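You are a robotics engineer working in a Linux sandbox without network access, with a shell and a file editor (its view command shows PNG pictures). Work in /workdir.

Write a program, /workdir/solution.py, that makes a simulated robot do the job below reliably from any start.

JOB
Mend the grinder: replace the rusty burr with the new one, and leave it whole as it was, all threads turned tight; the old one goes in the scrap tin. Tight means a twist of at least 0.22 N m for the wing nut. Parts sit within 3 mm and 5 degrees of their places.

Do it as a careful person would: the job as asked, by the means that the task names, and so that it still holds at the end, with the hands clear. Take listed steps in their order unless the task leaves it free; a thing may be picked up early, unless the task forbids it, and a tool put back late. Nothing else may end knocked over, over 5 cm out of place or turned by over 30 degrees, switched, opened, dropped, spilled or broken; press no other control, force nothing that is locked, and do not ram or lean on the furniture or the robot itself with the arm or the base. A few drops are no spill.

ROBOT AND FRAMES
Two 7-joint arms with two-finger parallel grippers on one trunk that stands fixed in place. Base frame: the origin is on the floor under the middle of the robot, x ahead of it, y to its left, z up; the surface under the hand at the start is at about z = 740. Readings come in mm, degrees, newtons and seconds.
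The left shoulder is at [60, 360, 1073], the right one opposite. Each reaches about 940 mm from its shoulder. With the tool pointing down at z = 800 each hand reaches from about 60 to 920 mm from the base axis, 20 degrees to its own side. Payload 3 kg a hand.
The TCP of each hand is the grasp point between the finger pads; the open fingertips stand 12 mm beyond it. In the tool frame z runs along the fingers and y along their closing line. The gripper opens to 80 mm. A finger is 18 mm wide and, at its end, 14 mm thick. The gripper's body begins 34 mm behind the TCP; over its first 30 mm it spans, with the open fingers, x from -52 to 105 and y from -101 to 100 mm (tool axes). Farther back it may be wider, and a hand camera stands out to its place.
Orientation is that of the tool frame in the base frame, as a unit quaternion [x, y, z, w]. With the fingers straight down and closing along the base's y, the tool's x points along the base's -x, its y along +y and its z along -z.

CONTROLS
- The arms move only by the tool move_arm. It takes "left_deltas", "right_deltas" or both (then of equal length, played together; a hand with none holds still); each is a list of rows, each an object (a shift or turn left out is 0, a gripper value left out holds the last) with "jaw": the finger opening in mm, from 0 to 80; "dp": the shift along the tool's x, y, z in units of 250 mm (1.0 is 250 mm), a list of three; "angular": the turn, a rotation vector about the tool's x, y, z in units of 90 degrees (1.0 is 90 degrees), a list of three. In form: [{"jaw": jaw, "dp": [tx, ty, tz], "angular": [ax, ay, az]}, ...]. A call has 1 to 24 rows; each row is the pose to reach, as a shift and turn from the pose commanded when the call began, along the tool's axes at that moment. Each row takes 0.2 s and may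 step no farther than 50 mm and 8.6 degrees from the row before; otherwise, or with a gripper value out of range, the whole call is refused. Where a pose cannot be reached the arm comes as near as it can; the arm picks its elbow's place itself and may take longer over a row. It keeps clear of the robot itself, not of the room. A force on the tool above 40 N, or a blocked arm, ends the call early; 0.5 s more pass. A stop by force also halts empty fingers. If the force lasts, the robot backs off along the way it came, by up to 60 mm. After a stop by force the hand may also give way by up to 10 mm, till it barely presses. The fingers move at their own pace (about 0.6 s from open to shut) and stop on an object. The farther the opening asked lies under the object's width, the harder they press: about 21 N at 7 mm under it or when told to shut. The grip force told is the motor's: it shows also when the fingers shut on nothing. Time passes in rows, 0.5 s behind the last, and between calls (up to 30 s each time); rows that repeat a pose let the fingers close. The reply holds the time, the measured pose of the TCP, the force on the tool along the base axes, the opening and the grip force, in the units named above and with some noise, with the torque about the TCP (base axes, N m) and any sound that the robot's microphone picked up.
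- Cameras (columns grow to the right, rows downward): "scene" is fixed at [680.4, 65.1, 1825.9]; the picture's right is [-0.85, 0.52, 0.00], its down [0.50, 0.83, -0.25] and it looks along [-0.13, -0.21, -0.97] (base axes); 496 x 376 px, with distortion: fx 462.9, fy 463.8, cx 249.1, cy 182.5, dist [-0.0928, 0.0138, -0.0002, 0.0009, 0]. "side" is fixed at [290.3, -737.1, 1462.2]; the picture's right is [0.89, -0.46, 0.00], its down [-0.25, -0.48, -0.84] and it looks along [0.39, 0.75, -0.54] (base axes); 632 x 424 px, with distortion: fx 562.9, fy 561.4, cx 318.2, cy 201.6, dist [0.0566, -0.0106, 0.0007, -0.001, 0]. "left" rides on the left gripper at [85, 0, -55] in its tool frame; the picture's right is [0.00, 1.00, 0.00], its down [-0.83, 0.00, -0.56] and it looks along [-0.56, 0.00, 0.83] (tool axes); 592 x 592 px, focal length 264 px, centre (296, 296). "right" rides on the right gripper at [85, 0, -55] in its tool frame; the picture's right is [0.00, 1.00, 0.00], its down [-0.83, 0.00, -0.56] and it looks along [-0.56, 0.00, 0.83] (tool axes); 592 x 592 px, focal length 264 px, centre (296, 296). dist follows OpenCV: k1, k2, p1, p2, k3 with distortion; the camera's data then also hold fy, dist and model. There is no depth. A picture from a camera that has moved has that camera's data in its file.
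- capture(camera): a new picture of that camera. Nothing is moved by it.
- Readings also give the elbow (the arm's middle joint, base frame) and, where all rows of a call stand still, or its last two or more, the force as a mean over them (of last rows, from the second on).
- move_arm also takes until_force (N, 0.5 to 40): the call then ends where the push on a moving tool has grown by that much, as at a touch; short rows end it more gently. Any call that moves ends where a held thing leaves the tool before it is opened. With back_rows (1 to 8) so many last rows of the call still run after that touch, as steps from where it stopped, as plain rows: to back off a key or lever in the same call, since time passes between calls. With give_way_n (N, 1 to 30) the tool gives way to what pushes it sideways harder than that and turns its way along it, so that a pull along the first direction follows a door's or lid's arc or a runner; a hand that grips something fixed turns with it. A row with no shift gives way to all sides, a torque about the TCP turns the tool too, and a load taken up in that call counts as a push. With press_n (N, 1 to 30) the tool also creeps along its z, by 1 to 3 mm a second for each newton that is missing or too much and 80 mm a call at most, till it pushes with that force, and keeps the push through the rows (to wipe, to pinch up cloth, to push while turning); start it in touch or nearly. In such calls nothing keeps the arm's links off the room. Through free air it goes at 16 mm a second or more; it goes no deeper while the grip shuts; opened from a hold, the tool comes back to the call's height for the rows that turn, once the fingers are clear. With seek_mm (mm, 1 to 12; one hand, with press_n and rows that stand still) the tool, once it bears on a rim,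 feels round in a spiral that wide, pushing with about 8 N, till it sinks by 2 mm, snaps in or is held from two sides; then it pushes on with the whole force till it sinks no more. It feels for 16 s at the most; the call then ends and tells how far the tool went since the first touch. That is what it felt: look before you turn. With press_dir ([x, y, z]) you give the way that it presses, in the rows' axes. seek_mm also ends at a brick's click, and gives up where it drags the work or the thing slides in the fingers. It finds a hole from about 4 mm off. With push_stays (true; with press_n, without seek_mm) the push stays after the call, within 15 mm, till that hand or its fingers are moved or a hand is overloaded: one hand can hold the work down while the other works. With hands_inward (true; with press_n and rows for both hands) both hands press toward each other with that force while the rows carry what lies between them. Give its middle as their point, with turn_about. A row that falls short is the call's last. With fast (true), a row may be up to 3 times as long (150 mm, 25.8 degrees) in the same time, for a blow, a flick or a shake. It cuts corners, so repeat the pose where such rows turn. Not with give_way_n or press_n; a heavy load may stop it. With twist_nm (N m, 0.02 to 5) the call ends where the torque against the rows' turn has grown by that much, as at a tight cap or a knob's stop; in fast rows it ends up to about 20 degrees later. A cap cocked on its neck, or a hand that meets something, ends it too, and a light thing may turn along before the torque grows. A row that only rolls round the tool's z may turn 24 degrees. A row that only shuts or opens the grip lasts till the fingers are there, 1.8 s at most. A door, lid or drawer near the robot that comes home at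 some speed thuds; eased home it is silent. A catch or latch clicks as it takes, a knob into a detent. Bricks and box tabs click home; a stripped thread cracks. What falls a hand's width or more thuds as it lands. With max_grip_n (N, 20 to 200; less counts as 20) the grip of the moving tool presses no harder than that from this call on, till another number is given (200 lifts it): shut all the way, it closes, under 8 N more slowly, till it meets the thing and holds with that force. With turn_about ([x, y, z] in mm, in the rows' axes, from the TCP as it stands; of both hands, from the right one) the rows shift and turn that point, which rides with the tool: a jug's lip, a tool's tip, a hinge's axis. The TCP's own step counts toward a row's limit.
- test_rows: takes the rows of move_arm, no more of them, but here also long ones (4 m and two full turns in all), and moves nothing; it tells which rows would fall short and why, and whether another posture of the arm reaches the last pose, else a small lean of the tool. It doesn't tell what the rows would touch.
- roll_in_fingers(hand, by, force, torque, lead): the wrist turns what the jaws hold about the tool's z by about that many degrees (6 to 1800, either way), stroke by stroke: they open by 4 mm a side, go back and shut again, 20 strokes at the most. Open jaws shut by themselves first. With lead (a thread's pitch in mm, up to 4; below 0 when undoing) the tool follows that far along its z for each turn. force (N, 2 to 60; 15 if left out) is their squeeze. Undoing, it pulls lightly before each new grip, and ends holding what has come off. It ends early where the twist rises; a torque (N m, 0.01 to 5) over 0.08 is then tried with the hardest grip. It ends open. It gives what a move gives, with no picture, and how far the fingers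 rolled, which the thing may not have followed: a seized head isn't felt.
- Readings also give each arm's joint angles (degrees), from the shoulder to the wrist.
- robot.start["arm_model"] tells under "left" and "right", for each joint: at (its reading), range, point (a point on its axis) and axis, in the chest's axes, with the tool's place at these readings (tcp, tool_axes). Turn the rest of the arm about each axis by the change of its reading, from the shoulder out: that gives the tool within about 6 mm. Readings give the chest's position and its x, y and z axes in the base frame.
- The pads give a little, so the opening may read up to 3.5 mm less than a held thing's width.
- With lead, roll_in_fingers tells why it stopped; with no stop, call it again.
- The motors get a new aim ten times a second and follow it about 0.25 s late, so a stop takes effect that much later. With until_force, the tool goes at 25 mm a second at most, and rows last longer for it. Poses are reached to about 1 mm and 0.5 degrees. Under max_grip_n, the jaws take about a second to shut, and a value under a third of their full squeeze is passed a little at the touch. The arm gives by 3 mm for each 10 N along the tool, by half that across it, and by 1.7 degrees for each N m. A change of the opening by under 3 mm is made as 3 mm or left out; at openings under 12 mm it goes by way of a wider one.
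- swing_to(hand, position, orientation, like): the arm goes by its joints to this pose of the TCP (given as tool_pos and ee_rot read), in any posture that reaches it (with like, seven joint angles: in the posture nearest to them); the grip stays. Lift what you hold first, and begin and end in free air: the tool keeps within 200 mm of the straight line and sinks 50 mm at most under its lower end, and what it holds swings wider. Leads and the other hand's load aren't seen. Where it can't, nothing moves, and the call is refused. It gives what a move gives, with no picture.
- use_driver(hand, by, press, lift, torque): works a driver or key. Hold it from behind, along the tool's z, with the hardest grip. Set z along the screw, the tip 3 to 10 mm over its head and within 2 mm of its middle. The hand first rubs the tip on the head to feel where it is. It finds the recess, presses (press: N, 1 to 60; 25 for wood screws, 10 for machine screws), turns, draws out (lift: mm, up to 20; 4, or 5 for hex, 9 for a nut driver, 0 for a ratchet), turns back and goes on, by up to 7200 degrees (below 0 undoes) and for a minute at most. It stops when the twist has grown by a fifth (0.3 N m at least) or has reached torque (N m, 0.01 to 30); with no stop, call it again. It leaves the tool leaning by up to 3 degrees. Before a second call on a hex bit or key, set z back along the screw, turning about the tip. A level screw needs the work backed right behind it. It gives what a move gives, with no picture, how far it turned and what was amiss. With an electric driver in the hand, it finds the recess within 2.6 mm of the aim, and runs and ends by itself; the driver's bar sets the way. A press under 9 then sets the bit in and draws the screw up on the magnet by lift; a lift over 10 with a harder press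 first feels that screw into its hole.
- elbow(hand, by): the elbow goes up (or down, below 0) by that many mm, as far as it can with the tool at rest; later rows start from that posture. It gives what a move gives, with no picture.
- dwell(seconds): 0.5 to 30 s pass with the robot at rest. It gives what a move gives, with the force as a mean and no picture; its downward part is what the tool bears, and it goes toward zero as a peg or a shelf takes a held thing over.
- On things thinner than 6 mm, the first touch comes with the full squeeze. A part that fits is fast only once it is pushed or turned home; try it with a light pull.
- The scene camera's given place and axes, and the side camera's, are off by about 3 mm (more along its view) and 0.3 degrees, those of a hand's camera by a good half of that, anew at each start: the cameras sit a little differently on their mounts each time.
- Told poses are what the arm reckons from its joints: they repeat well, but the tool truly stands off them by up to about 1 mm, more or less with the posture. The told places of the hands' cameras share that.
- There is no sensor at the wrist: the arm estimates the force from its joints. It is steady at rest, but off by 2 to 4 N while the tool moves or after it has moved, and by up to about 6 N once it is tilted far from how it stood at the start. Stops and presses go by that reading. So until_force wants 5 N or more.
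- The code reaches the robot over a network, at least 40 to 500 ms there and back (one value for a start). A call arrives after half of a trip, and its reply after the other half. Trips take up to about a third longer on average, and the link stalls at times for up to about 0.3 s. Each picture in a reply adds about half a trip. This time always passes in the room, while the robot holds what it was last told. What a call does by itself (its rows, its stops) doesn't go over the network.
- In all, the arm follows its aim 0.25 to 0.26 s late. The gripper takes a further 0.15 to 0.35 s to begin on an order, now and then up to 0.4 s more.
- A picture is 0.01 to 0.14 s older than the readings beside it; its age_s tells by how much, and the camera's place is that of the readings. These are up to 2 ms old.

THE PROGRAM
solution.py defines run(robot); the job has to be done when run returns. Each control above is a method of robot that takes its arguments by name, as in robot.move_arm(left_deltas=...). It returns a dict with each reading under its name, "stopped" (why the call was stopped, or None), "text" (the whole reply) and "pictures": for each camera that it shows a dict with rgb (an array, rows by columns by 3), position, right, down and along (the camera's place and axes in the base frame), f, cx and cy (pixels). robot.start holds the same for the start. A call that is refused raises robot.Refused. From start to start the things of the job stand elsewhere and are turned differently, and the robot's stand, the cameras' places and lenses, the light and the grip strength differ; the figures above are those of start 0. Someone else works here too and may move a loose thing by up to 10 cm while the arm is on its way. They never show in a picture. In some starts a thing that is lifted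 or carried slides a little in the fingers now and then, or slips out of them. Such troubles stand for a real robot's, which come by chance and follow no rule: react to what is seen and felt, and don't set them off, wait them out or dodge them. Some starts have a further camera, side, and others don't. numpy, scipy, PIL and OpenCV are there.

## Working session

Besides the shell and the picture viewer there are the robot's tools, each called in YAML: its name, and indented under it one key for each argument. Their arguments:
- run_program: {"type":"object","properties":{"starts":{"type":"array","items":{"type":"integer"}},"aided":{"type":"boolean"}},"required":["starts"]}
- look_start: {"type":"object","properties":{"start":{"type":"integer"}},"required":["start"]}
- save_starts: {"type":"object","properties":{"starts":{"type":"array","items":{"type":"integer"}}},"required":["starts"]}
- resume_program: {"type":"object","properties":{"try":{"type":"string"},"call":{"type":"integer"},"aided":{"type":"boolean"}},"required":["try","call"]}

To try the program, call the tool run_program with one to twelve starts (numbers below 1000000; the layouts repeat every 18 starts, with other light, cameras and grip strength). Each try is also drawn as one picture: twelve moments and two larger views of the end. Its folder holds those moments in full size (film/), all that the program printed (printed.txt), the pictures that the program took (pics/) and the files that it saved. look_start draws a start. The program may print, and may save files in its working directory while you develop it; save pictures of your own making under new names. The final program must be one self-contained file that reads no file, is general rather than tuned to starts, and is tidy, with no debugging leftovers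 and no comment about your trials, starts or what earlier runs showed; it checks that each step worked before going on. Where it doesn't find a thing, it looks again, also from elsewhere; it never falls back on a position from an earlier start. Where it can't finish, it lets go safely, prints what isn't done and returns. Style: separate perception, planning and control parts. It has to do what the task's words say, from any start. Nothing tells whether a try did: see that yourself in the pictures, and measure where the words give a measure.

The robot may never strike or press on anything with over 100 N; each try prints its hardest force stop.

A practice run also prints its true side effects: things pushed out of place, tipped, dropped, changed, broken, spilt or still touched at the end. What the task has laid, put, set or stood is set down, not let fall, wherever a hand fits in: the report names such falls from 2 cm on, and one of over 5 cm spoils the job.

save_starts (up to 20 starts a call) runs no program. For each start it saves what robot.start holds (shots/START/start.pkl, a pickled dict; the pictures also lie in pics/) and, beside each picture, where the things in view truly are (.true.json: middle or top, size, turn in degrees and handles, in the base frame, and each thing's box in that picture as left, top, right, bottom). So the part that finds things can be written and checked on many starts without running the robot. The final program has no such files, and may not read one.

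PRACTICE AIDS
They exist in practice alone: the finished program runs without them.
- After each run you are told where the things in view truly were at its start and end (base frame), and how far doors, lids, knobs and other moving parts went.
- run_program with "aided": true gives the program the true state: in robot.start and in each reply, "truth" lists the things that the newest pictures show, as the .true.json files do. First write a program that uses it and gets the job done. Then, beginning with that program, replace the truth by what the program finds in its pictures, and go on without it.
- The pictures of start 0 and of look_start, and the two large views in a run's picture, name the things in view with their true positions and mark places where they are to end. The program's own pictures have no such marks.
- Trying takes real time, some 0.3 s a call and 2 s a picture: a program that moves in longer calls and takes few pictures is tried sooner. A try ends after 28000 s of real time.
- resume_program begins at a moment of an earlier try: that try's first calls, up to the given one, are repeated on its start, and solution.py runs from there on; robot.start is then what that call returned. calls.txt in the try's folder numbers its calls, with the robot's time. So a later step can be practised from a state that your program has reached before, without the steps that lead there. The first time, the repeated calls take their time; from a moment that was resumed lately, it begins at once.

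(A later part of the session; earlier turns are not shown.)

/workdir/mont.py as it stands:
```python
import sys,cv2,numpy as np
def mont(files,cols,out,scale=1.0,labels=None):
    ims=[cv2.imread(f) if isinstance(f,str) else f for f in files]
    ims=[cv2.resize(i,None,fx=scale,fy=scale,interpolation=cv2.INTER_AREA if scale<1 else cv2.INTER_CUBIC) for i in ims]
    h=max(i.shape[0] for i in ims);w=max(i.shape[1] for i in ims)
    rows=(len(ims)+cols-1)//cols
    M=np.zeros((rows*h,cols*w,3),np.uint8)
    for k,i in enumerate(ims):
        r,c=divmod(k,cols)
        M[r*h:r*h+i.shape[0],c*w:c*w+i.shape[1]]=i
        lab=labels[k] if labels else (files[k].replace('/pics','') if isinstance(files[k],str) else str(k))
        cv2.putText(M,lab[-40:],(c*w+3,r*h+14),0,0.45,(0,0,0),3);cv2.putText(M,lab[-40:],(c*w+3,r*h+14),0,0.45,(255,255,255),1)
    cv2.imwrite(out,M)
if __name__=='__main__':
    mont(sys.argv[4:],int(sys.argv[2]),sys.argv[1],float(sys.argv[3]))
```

View /workdir/v/a.png

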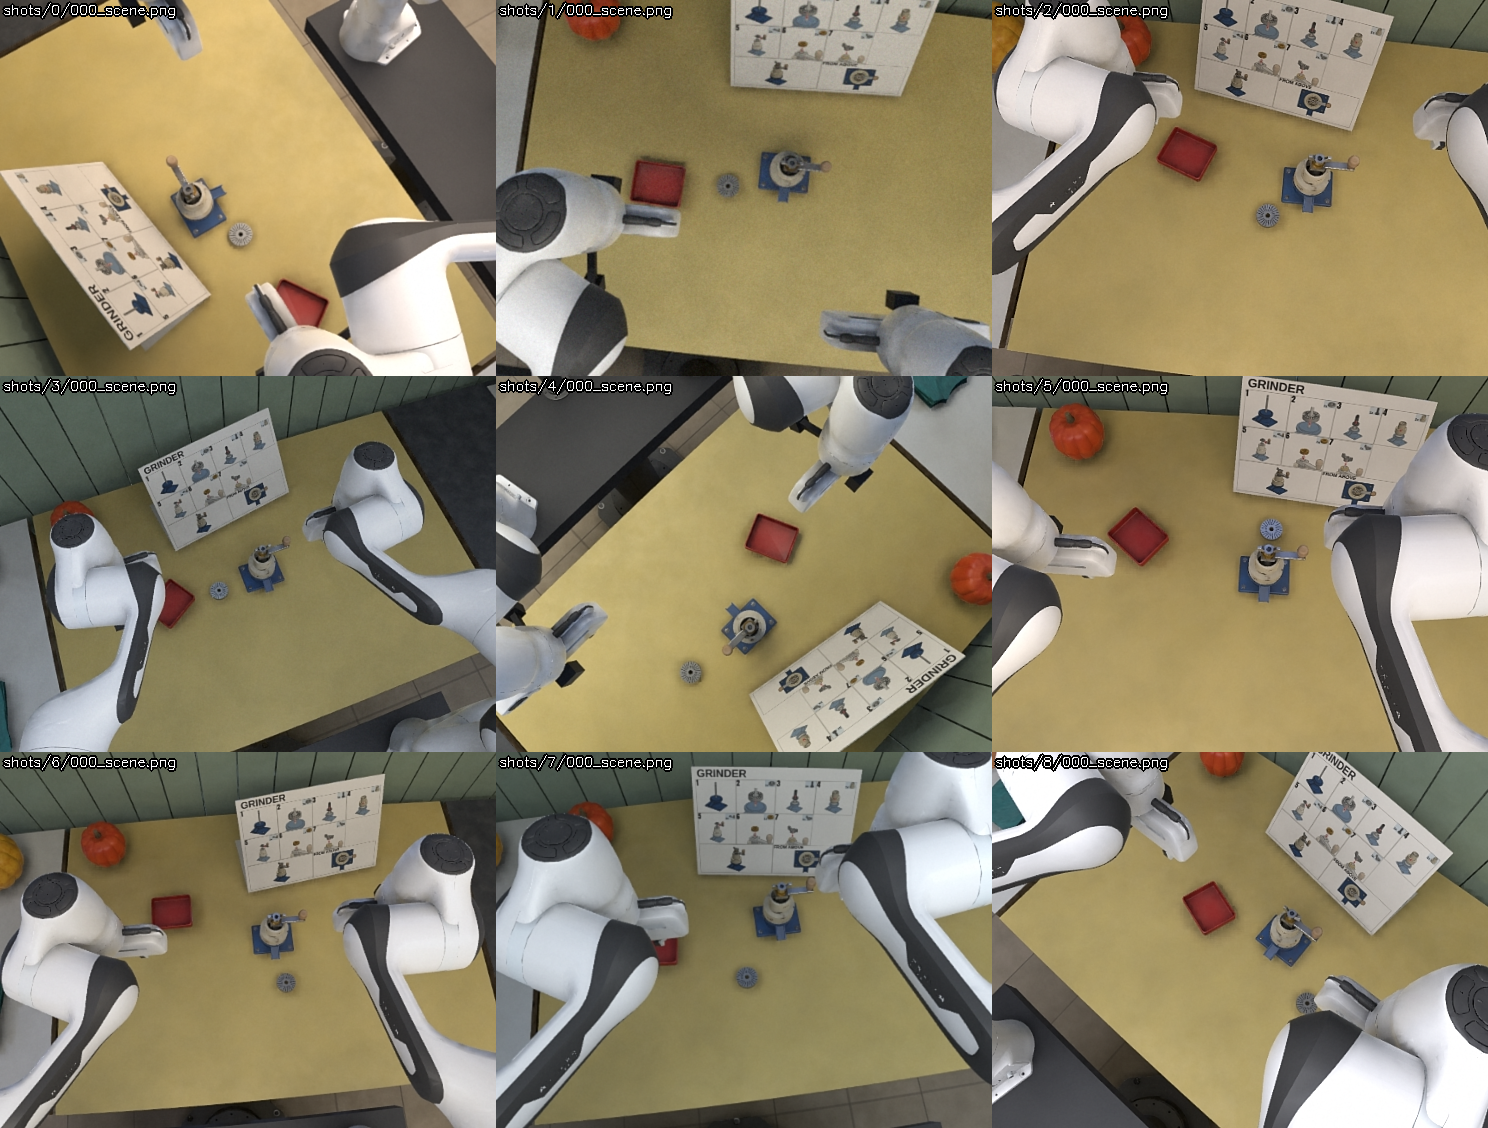

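View /workdir/v/b.png

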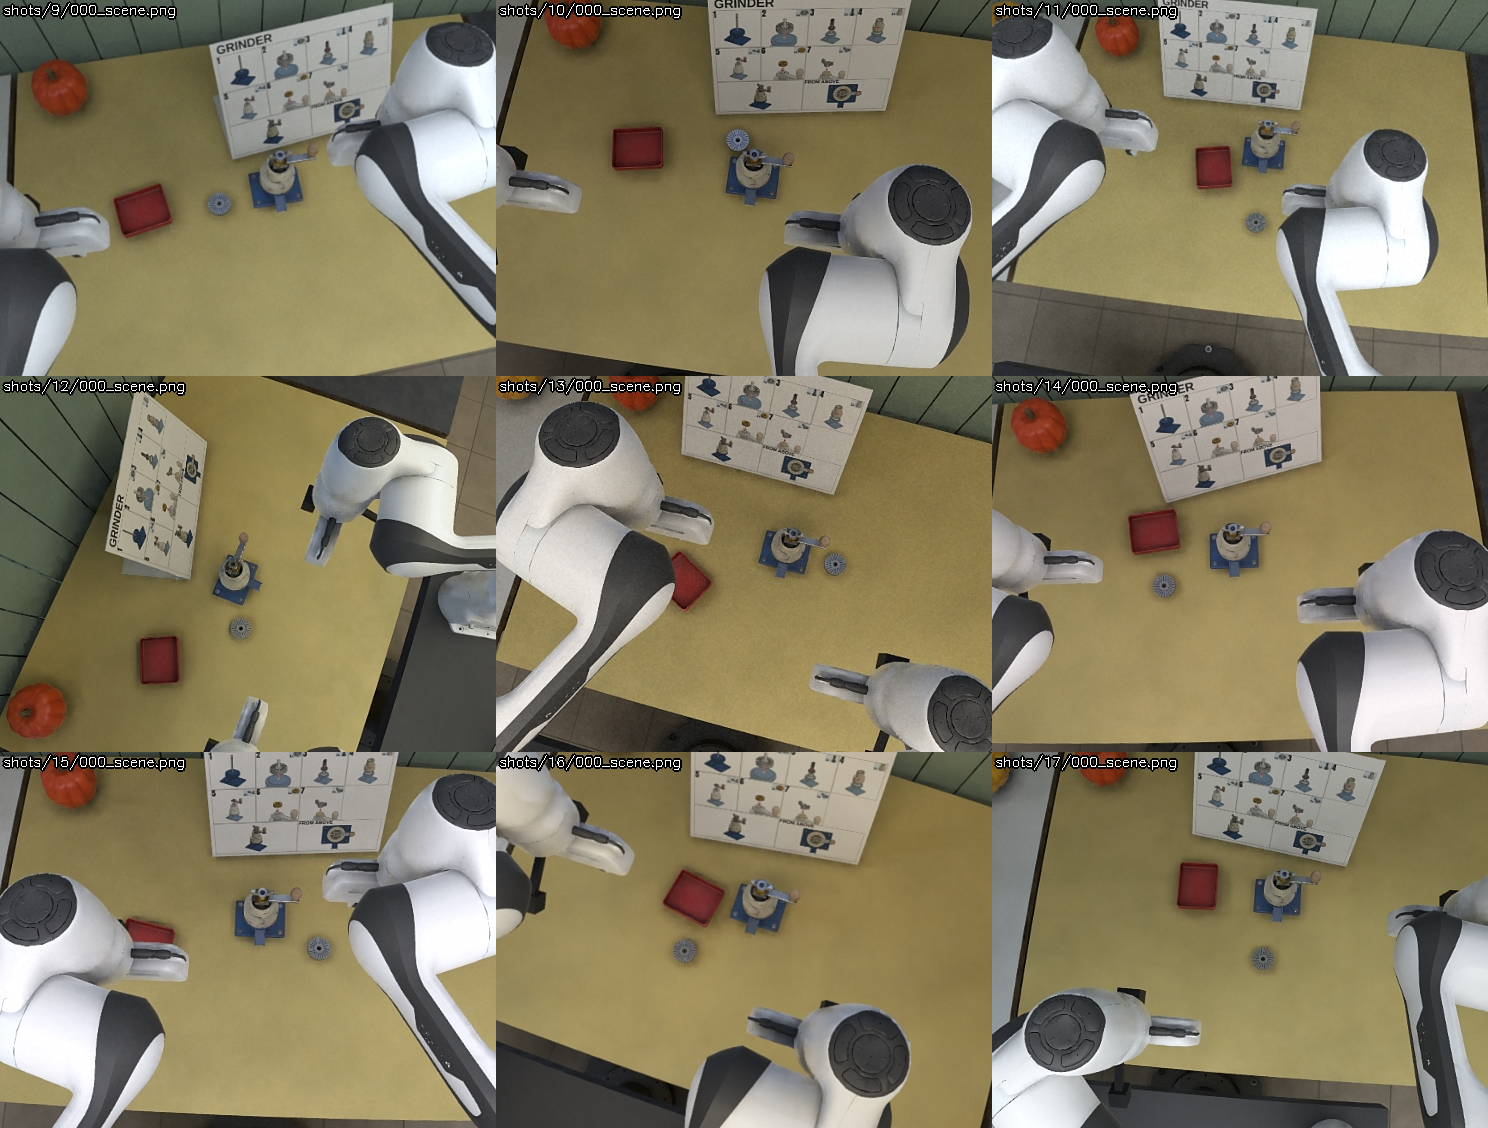

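View /workdir/v/c.png

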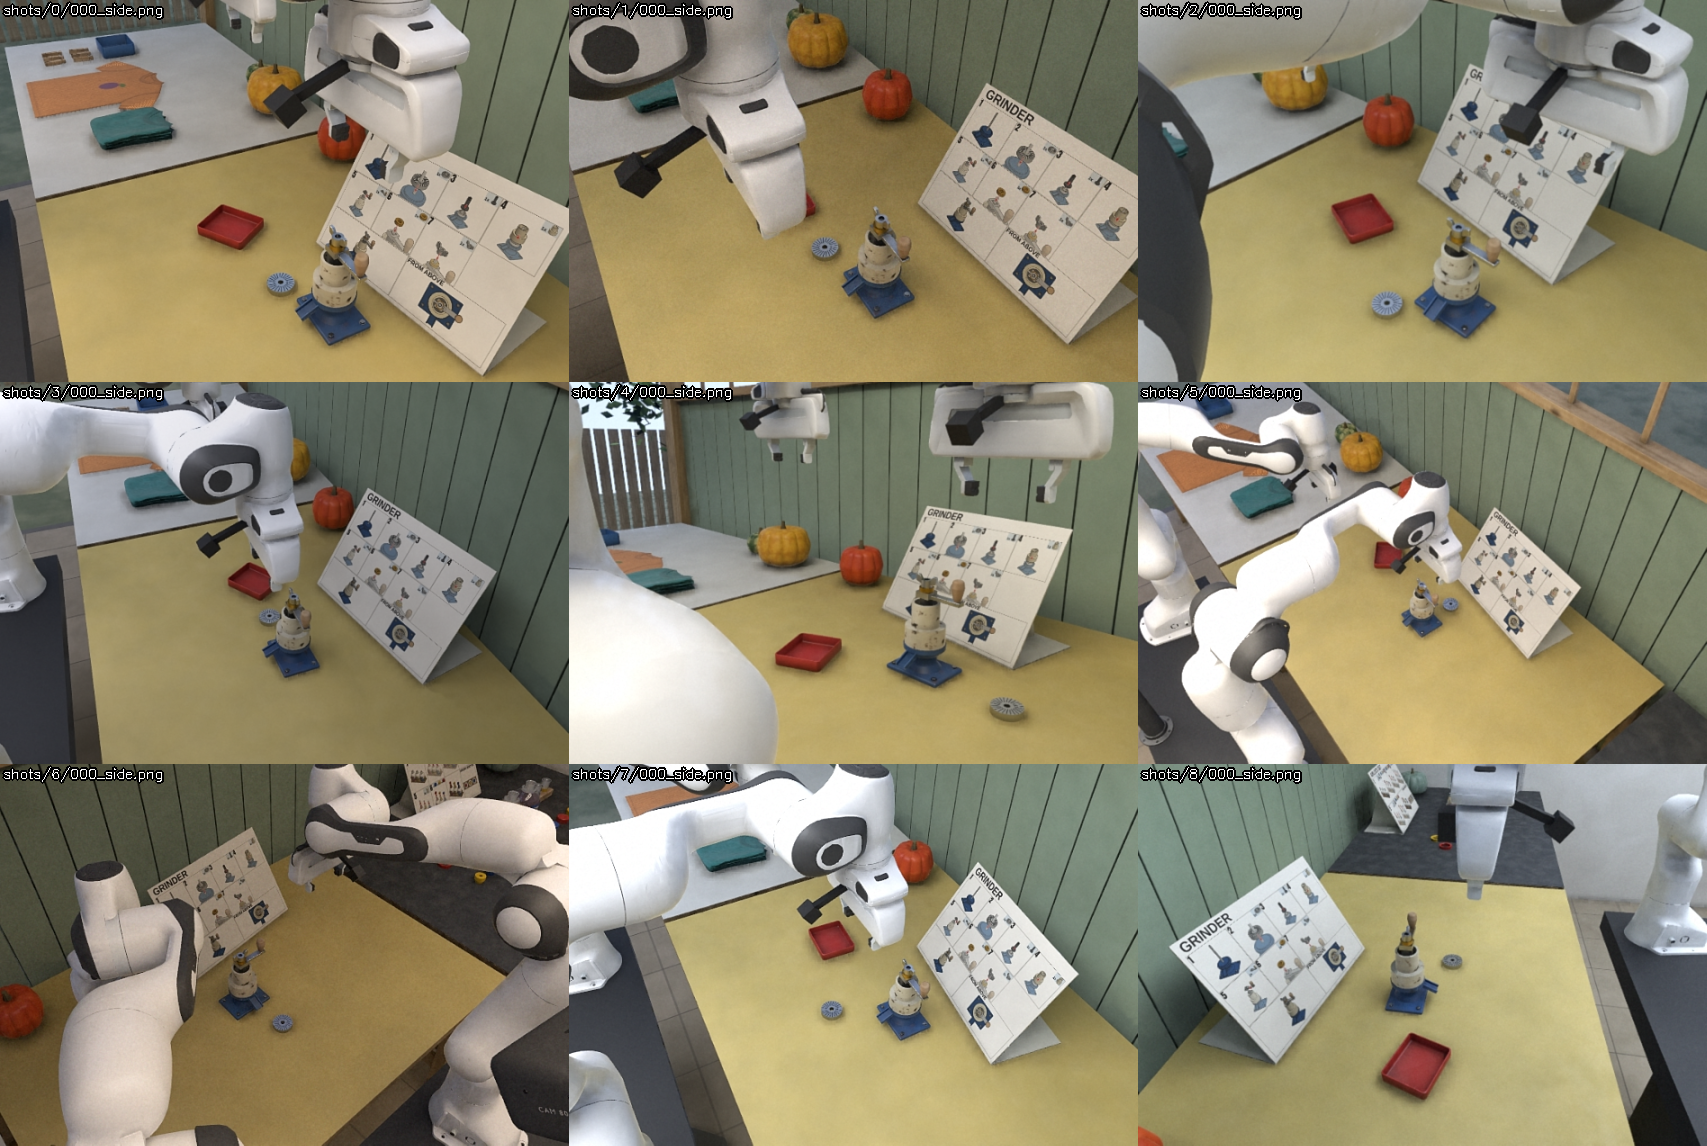

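View /workdir/v/d.png

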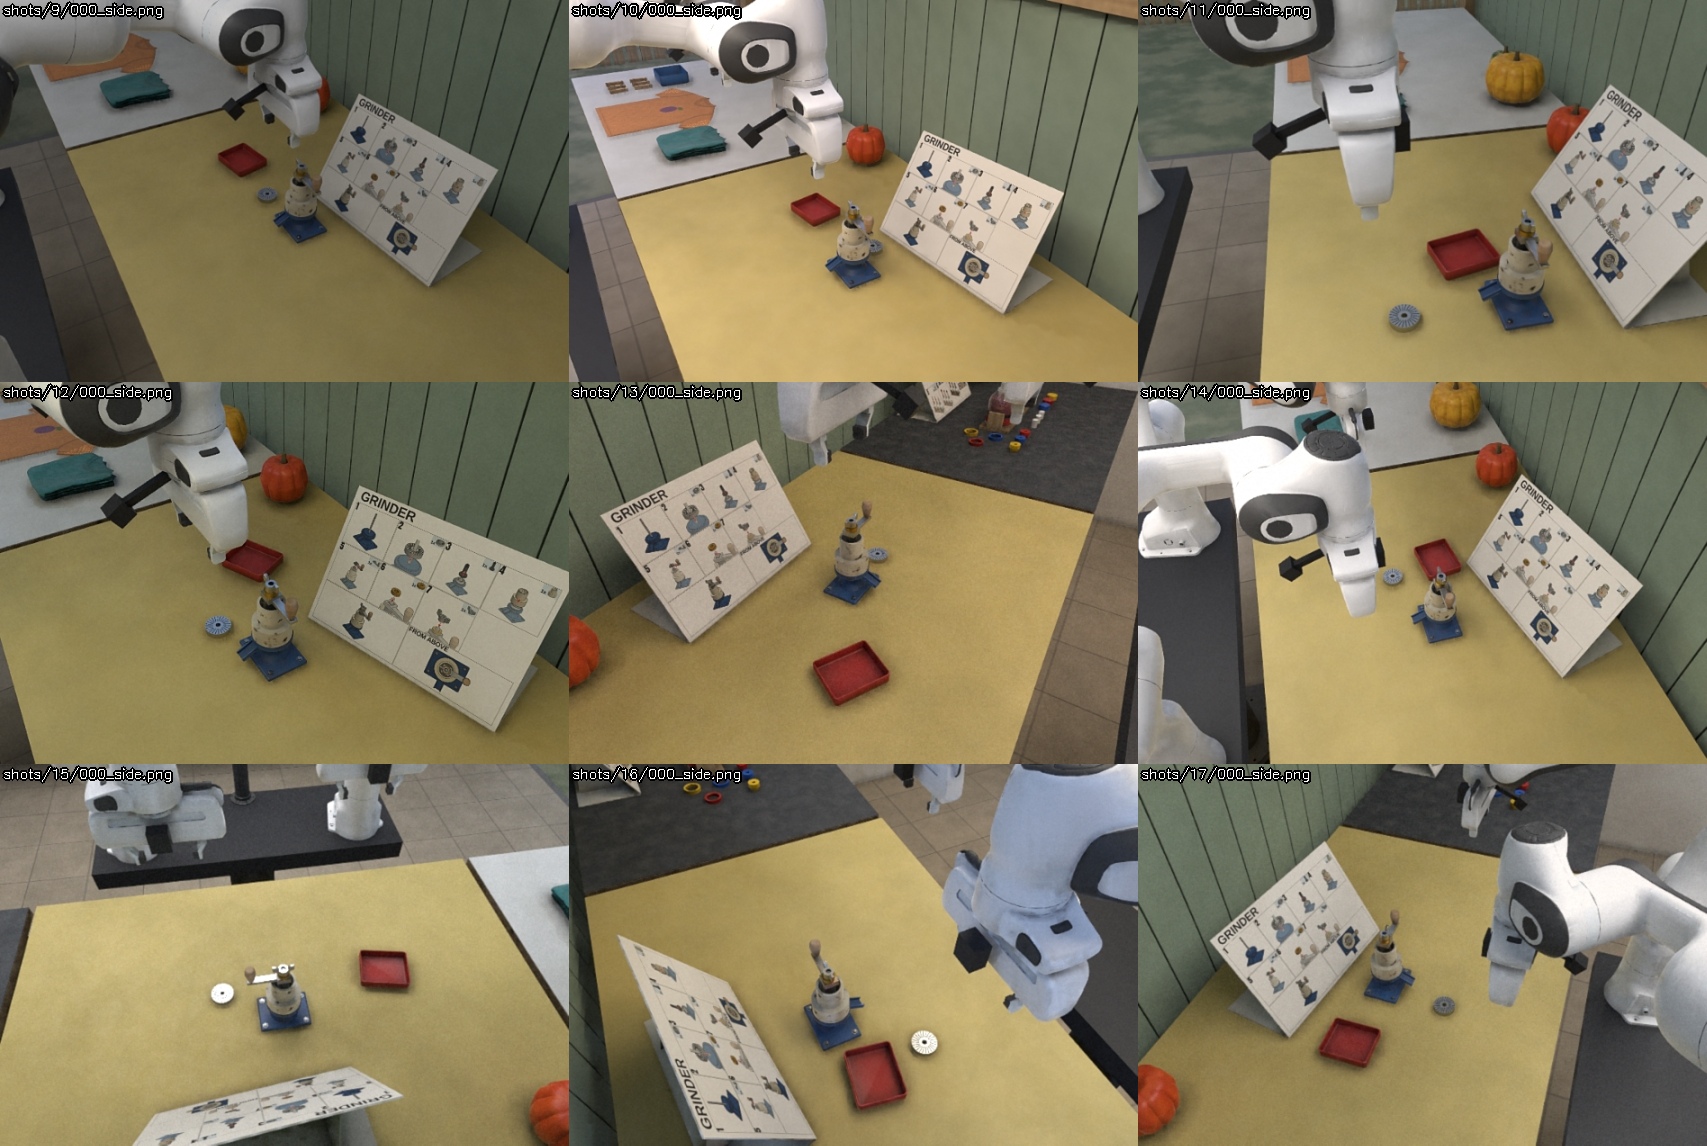

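```bash
cd /workdir; mkdir -p dev; cat > dev/lib0.py <<'E'
import numpy as np, cv2, pickle
from scipy.spatial.transform import Rotation as Rot

DOWN = Rot.from_quat([0, 1, 0, 0])
def down(yaw=0.0, pitch=0.0):
    return Rot.from_euler('z', yaw, degrees=True) * Rot.from_euler('y', -pitch, degrees=True) * DOWN

class Arm:
    def __init__(s, robot, hand):
        s.r, s.h = robot, hand
        s.take(robot.start)
    def take(s, rep):
        s.rep = rep
        s.p = np.array(rep[s.h + '_tool_pos']); s.R = Rot.from_quat(rep[s.h + '_ee_rot'])
        s.gap = rep[s.h + '_finger_gap']; s.F = np.array(rep[s.h + '_ft_force']); s.T = np.array(rep[s.h + '_wrist_torque'])
        return rep
    @property
    def yaw(s):
        x = s.R.apply([-1, 0, 0]); return np.degrees(np.arctan2(x[1], x[0]))
    def log(s, tag=''):
        r = s.rep
        extra = [l for l in r['text'].split('\n') if not l.startswith(('time', 'left_', 'right_', 'chest'))]
        print(f"[{tag}] t={r['time']} p={s.p} yaw={s.yaw:.1f} z={np.round(s.R.apply([0,0,1]),3)} gap={s.gap} g={r[s.h+'_gripper_force']} F={s.F} T={s.T} stop={r['stopped']} pics={list(r.get('pictures') or [])}", extra)
    def rows(s, rows, **kw):
        return s.take(s.r.move_arm(**{s.h + '_deltas': rows}, **kw))
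    def go(s, p=None, R=None, jaw=None, step=40, astep=8, hold=0, **kw):
        p = s.p if p is None else np.array(p, float); R = s.R if R is None else R
        while True:
            d = s.R.inv().apply(p - s.p); w = (s.R.inv() * R).as_rotvec(degrees=True)
            n = max(1, int(np.ceil(max(np.linalg.norm(d) / step, np.linalg.norm(w) / astep))))
            rows = [{'dp': list(d * k / n / 250), 'angular': list(w * k / n / 90)} for k in range(1, min(n, 24) + 1)]
            rows += [dict(rows[-1])] * min(hold, 24 - len(rows))
            if jaw is not None:
                for r in rows: r['jaw'] = jaw
            rep = s.rows(rows, **kw)
            if n <= 24 or rep['stopped']: return rep
    def cam_at(s, campos, R):
        return s.go(np.array(campos) - R.apply([85, 0, -55]), R)
    def snap(s, cam=None):
        rep = s.r.capture(camera=cam or s.h); s.take(rep)
        return rep['pictures'][cam or s.h]

def truth(rep, name):
    for t in rep.get('truth') or []:
        if t['name'] == name and 'centre' in t: return t
def ptruth(rep):
    for t in rep.get('truth') or []:
        print('     ', {k: v for k, v in t.items() if k != 'box'})
E
cat > dev/e1.py <<'E'
def run(robot):
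    a = Arm(robot, 'right')
    print(type(robot.start.get('truth')), robot.start.get('truth'))
    G = np.array([670, -190, 0.])
    a.go([600, -190, 1100], down()); a.log('go')
    print(a.rep['text'])
    # sheet
    for y in (-290, -200, -110):
        a.cam_at([740, y, 1030], down(0, 20)); a.log('sheet'); a.snap()
    a.go([670, -190, 1000], down()); a.log(); a.snap()
    print(a.rep['text'])
    a.go([670, -190, 960], down()); a.log(); a.snap()
    a.go([670, -190, 960], down(-90)); a.log(); a.snap()
    a.go([670, -190, 1000], down(0)); 
    a.go([670, -190, 960], down(90)); a.log(); a.snap()
    a.go([670, -190, 1000], down(0)); 
    a.go([560, -190, 1000], down(0)); 
    a.go([590, -190, 900], down(0, 30)); a.log(); a.snap()
    a.go([600, -190, 930], down(0, 45)); a.log(); a.snap()
    a.go([560, -190, 1000], down(0)); 
E
cat dev/lib0.py dev/e1.py > solution.py
```

```text
(no output)
```

run_program:
  starts: [0]
  aided: true

```text
start 0: the program crashed; ended at 4 s after 3 calls; force stops 0; side effects: none; picture: runs/002_start0/film.png
truly, at the start (base frame, mm): burr middle [617.0, -82.0, 746.0], turned 121.0 degrees; grinder runner middle [670.0, -190.0, 861.0], turned -90.0 degrees; grinder bell middle [670.0, -190.0, 841.0], turned -90.0 degrees; grinder crank middle [670.0, -223.0, 916.0], turned -90.0 degrees; brass bush middle [670.0, -190.0, 909.0], turned -90.0 degrees; wing nut middle [670.0, -190.0, 924.0], turned -90.0 degrees; scrap tin top [597.0, 129.0, 744.0], turned -57.0 degrees; scrap tin middle [597.0, 129.0, 752.0], turned -57.0 degrees
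truly, at the end (base frame, mm): burr middle [617.0, -82.0, 746.0], turned 121.0 degrees; grinder runner middle [670.0, -190.0, 861.0], turned -90.0 degrees; grinder bell middle [670.0, -190.0, 841.0], turned -90.0 degrees; grinder crank middle [670.0, -223.0, 916.0], turned -90.0 degrees; brass bush middle [670.0, -190.0, 909.0], turned -90.0 degrees; wing nut middle [670.0, -190.0, 924.0], turned -90.0 degrees; scrap tin top [597.0, 129.0, 744.0], turned -57.0 degrees; grinder leaflet middle [876.0, -190.0, 873.0], turned -80.0 degrees; scrap tin middle [597.0, 129.0, 752.0], turned -57.0 degrees
, 941.0]}, {'name': 'brass bush', 'centre': [670.0, -190.0, 909.0], 'size': [28.0, 28.0, 8.0], 'yaw': -90.0, 'tilt': 0, 'foot_top_z': [905.0, 913.0]}, {'name': 'wing nut', 'centre': [670.0, -190.0, 924.0], 'size': [46.0, 21.0, 22.0], 'yaw': -90.0, 'tilt': 0, 'foot_top_z': [913.0, 935.0]}, {'name': 'scrap tin', 'top': [597.0, 129.0, 744.0], 'size': [108.0, 88.0], 'yaw': -57.0}, {'name': 'scrap tin', 'centre': [597.0, 129.0, 752.0], 'size': [120.0, 100.0, 25.0], 'yaw': -57.0, 'tilt': 0, 'foot_top_z': [740.0, 765.0]}]
[go] t=1.8 p=[ 599.9 -189.8 1100.2] yaw=0.0 z=[ 0.002 -0.002 -1.   ] gap=80.0 g=0.1 F=[-1.3 -0.5  0.8] T=[-0.05 -0.24  0.03] stop=None pics=[] ["right joints allow a turn about the tool's z of: [100.0, -220.0]"]
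time: 1.8
left_tool_pos: [663.5, 152.8, 1184.3]
left_ee_rot: [0.0, 1.0, 0.0, 0.0]
left_ft_force: [-0.1, -1.1, 0.4]
left_wrist_torque: [0.18, 0.03, -0.01]
left_finger_gap: 80.0
left_gripper_force: 0.0
left_joint angles: [14.4, 14.5, 5.4, 82.9, -1.4, 82.6, 19.8]
left_elbow: [212.0, 313.1, 1357.9]
right_tool_pos: [599.9, -189.8, 1100.2]
right_ee_rot: [0.0, 1.0, -0.001, 0.001]
right_ft_force: [-1.3, -0.5, 0.8]
right_wrist_torque: [-0.05, -0.24, 0.03]
right_finger_gap: 80.0
right_gripper_force: 0.1
right_joint angles: [8.1, 2.0, 9.6, 111.7, -0.5, 66.3, 17.8]
right_elbow: [150.0, -333.0, 1385.9]
right joints allow a turn about the tool's z of: [100.0, -220.0]
chest position: [-0.1, -0.1, 1073.0]
chest axes: [[1.0, 0.0001, 0.0002], [-0.0001, 1.0, 0.0002], [-0.0002, -0.0002, 1.0]]
[sheet] t=3.8 p=[ 838.8 -290.6 1006.7] yaw=-0.0 z=[ 0.335  0.004 -0.942] gap=80.0 g=0.1 F=[ 0.2 -1.6 -0.5] T=[ 0.19 -0.12 -0.07] stop=None pics=[] ["right joints allow a turn about the tool's z of: [130.0, -240.0]"]
Traceback (most recent call last):
  File "solution.py", line 57, in run
    a.cam_at([740, y, 1030], down(0, 20)); a.log('sheet'); a.snap()
                                                           ~~~~~~^^
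  File "solution.py", line 40, in snap
    rep = s.r.capture(camera=cam or s.h); s.take(rep)
                                          ~~~~~~^^^^^
  File "solution.py", line 14, in take
    s.p = np.array(rep[s.h + '_tool_pos']); s.R = Rot.from_quat(rep[s.h + '_ee_rot'])
                   ~~~^^^^^^^^^^^^^^^^^^^
KeyError: 'right_tool_pos'
```

```bash
cd /workdir; sed -i 's/rep = s.r.capture(camera=cam or s.h); s.take(rep)/rep = s.r.capture(camera=cam or s.h); s.crep = rep/' dev/lib0.py; sed -i "s/^    print(a.rep\['text'\])$/    print(getattr(a,'crep',{}).keys(), getattr(a,'crep',{}).get('text'))/; s/print(type(robot.start.*/pass/" dev/e1.py; cat dev/lib0.py dev/e1.py > solution.py; ls -R runs | head -40
```

```text
runs:
002_start0

runs/002_start0:
calls.txt
film
film.png
pics
printed.txt
solution.py

runs/002_start0/film:
00_0s.png
01_0s.png
02_0s.png
03_0s.png
04_0s.png
05_0s.png
06_4s.png
07_4s.png
08_4s.png
09_4s.png
10_4s.png
11_4s.png

runs/002_start0/pics:
000_left.json
000_left.png
000_right.json
000_right.png
000_scene.json
000_scene.png
000_side.json
000_side.png
003_right.json
003_right.png
```

run_program:
  starts: [0]
  aided: true

```text
start 0: the program ran to its end; ended at 32 s after 23 calls; force stops 0; side effects: none; picture: runs/003_start0/film.png
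truly, at the start (base frame, mm): burr middle [617.0, -82.0, 746.0], turned 121.0 degrees; grinder runner middle [670.0, -190.0, 861.0], turned -90.0 degrees; grinder bell middle [670.0, -190.0, 841.0], turned -90.0 degrees; grinder crank middle [670.0, -223.0, 916.0], turned -90.0 degrees; brass bush middle [670.0, -190.0, 909.0], turned -90.0 degrees; wing nut middle [670.0, -190.0, 924.0], turned -90.0 degrees; scrap tin top [597.0, 129.0, 744.0], turned -57.0 degrees; scrap tin middle [597.0, 129.0, 752.0], turned -57.0 degrees
truly, at the end (base frame, mm): burr middle [617.0, -82.0, 746.0], turned 121.0 degrees; grinder runner middle [670.0, -190.0, 861.0], turned -90.0 degrees; grinder bell middle [670.0, -190.0, 841.0], turned -90.0 degrees; grinder crank middle [670.0, -223.0, 916.0], turned -90.0 degrees; brass bush middle [670.0, -190.0, 909.0], turned -90.0 degrees; wing nut middle [670.0, -190.0, 924.0], turned -90.0 degrees; scrap tin top [597.0, 129.0, 744.0], turned -57.0 degrees; grinder leaflet middle [876.0, -190.0, 873.0], turned -80.0 degrees; scrap tin middle [597.0, 129.0, 752.0], turned -57.0 degrees
[go] t=1.8 p=[ 600.1 -189.3 1099.5] yaw=0.0 z=[ 0.    -0.002 -1.   ] gap=80.0 g=0.1 F=[-0.7 -0.7  1.6] T=[-0.02 -0.21  0.04] stop=None pics=[] ["right joints allow a turn about the tool's z of: [100.0, -220.0]"]
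dict_keys([]) None
[sheet] t=4.0 p=[ 838.6 -291.  1007.3] yaw=0.1 z=[ 0.335  0.002 -0.942] gap=80.0 g=0.1 F=[ 1.2 -1.8  0.2] T=[ 0.23  0.03 -0.06] stop=None pics=[] ["right joints allow a turn about the tool's z of: [130.0, -240.0]"]
[sheet] t=5.4 p=[ 838.7 -199.5 1007.7] yaw=-0.0 z=[ 0.348  0.002 -0.937] gap=80.0 g=0.1 F=[ 1.6 -1.5 -0.5] T=[ 0.12  0.11 -0.11] stop=None pics=[] ["right joints allow a turn about the tool's z of: [120.0, -240.0]"]
[sheet] t=7.5 p=[ 839.4 -111.3 1008.2] yaw=0.0 z=[ 0.344 -0.004 -0.939] gap=80.0 g=0.0 F=[ 0.6  1.  -0.9] T=[-0.11 -0.02 -0.03] stop=None pics=[] ["right joints allow a turn about the tool's z of: [110.0, -250.0]"]
[] t=10.1 p=[ 669.5 -189.2  998.9] yaw=-0.1 z=[-0.002  0.008 -1.   ] gap=80.0 g=0.1 F=[ 1.1 -0.8  1.1] T=[ 0.13  0.06 -0.03] stop=None pics=[] ["right joints allow a turn about the tool's z of: [110.0, -260.0]"]
dict_keys(['stopped', 'text', 'taken', 'truth', 'pictures']) taken
[] t=11.0 p=[ 670.7 -189.5  960.3] yaw=-0.1 z=[ 0.002 -0.006 -1.   ] gap=80.0 g=0.1 F=[ 0.7 -0.4  0.8] T=[0.06 0.   0.13] stop=None pics=[] ["right joints allow a turn about the tool's z of: [110.0, -260.0]"]
[] t=14.3 p=[ 669.7 -189.8  959.4] yaw=-90.0 z=[-0.003  0.    -1.   ] gap=80.0 g=0.0 F=[ 0.4 -0.1  1.5] T=[-0.06 -0.05 -0.03] stop=None pics=[] ["right joints allow a turn about the tool's z of: [20.0, -350.0]"]
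[] t=20.5 p=[ 670.1 -190.1  960.5] yaw=90.0 z=[ 0.001  0.004 -1.   ] gap=80.0 g=0.1 F=[-0.4  0.7  1.6] T=[-0.09 -0.22 -0.02] stop=None pics=[] ["right joints allow a turn about the tool's z of: [200.0, -170.0]"]
[] t=27.1 p=[ 590.2 -189.3  900.5] yaw=0.1 z=[ 0.5    0.001 -0.866] gap=80.0 g=0.0 F=[0.3 0.  2.2] T=[-0.04  0.1  -0.05] stop=None pics=[] ["right joints allow a turn about the tool's z of: [150.0, -290.0]"]
[] t=30.2 p=[ 599.1 -191.3  929.1] yaw=0.1 z=[ 0.706  0.009 -0.708] gap=80.0 g=0.0 F=[ 1.9 -1.9  0.8] T=[0.16 0.19 0.06] stop=None pics=[] ["right joints allow a turn about the tool's z of: [150.0, -300.0]"]
```

```bash
cd /workdir; ls runs/003_start0/pics; cat runs/003_start0/calls.txt | cut -c1-200| head -8; cat > sheet.py <<'E'
import json,cv2,numpy as np,glob
fs=sorted(glob.glob('runs/003_start0/pics/*right.png'))[1:]
from mont import mont
mont([cv2.rotate(cv2.imread(f),cv2.ROTATE_180) for f in fs[:4]],2,'v/a.png',1.4)
mont([cv2.rotate(cv2.imread(f),cv2.ROTATE_180) for f in fs[4:]],3,'v/b.png',1.0)
E
python3 sheet.py
```

```text
000_left.json
000_left.png
000_right.json
000_right.png
000_scene.json
000_scene.png
000_side.json
000_side.png
003_right.json
003_right.png
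006_right.json
006_right.png
008_right.json
008_right.png
010_right.json
010_right.png
013_right.json
013_right.png
015_right.json
015_right.png
019_right.json
019_right.png
024_right.json
024_right.png
027_right.json
027_right.png
1 1.8 s move_arm
2 4.0 s move_arm
3 4.1 s capture
4 5.4 s move_arm
5 5.5 s capture
6 7.5 s move_arm
7 7.6 s capture
8 10.1 s move_arm
```

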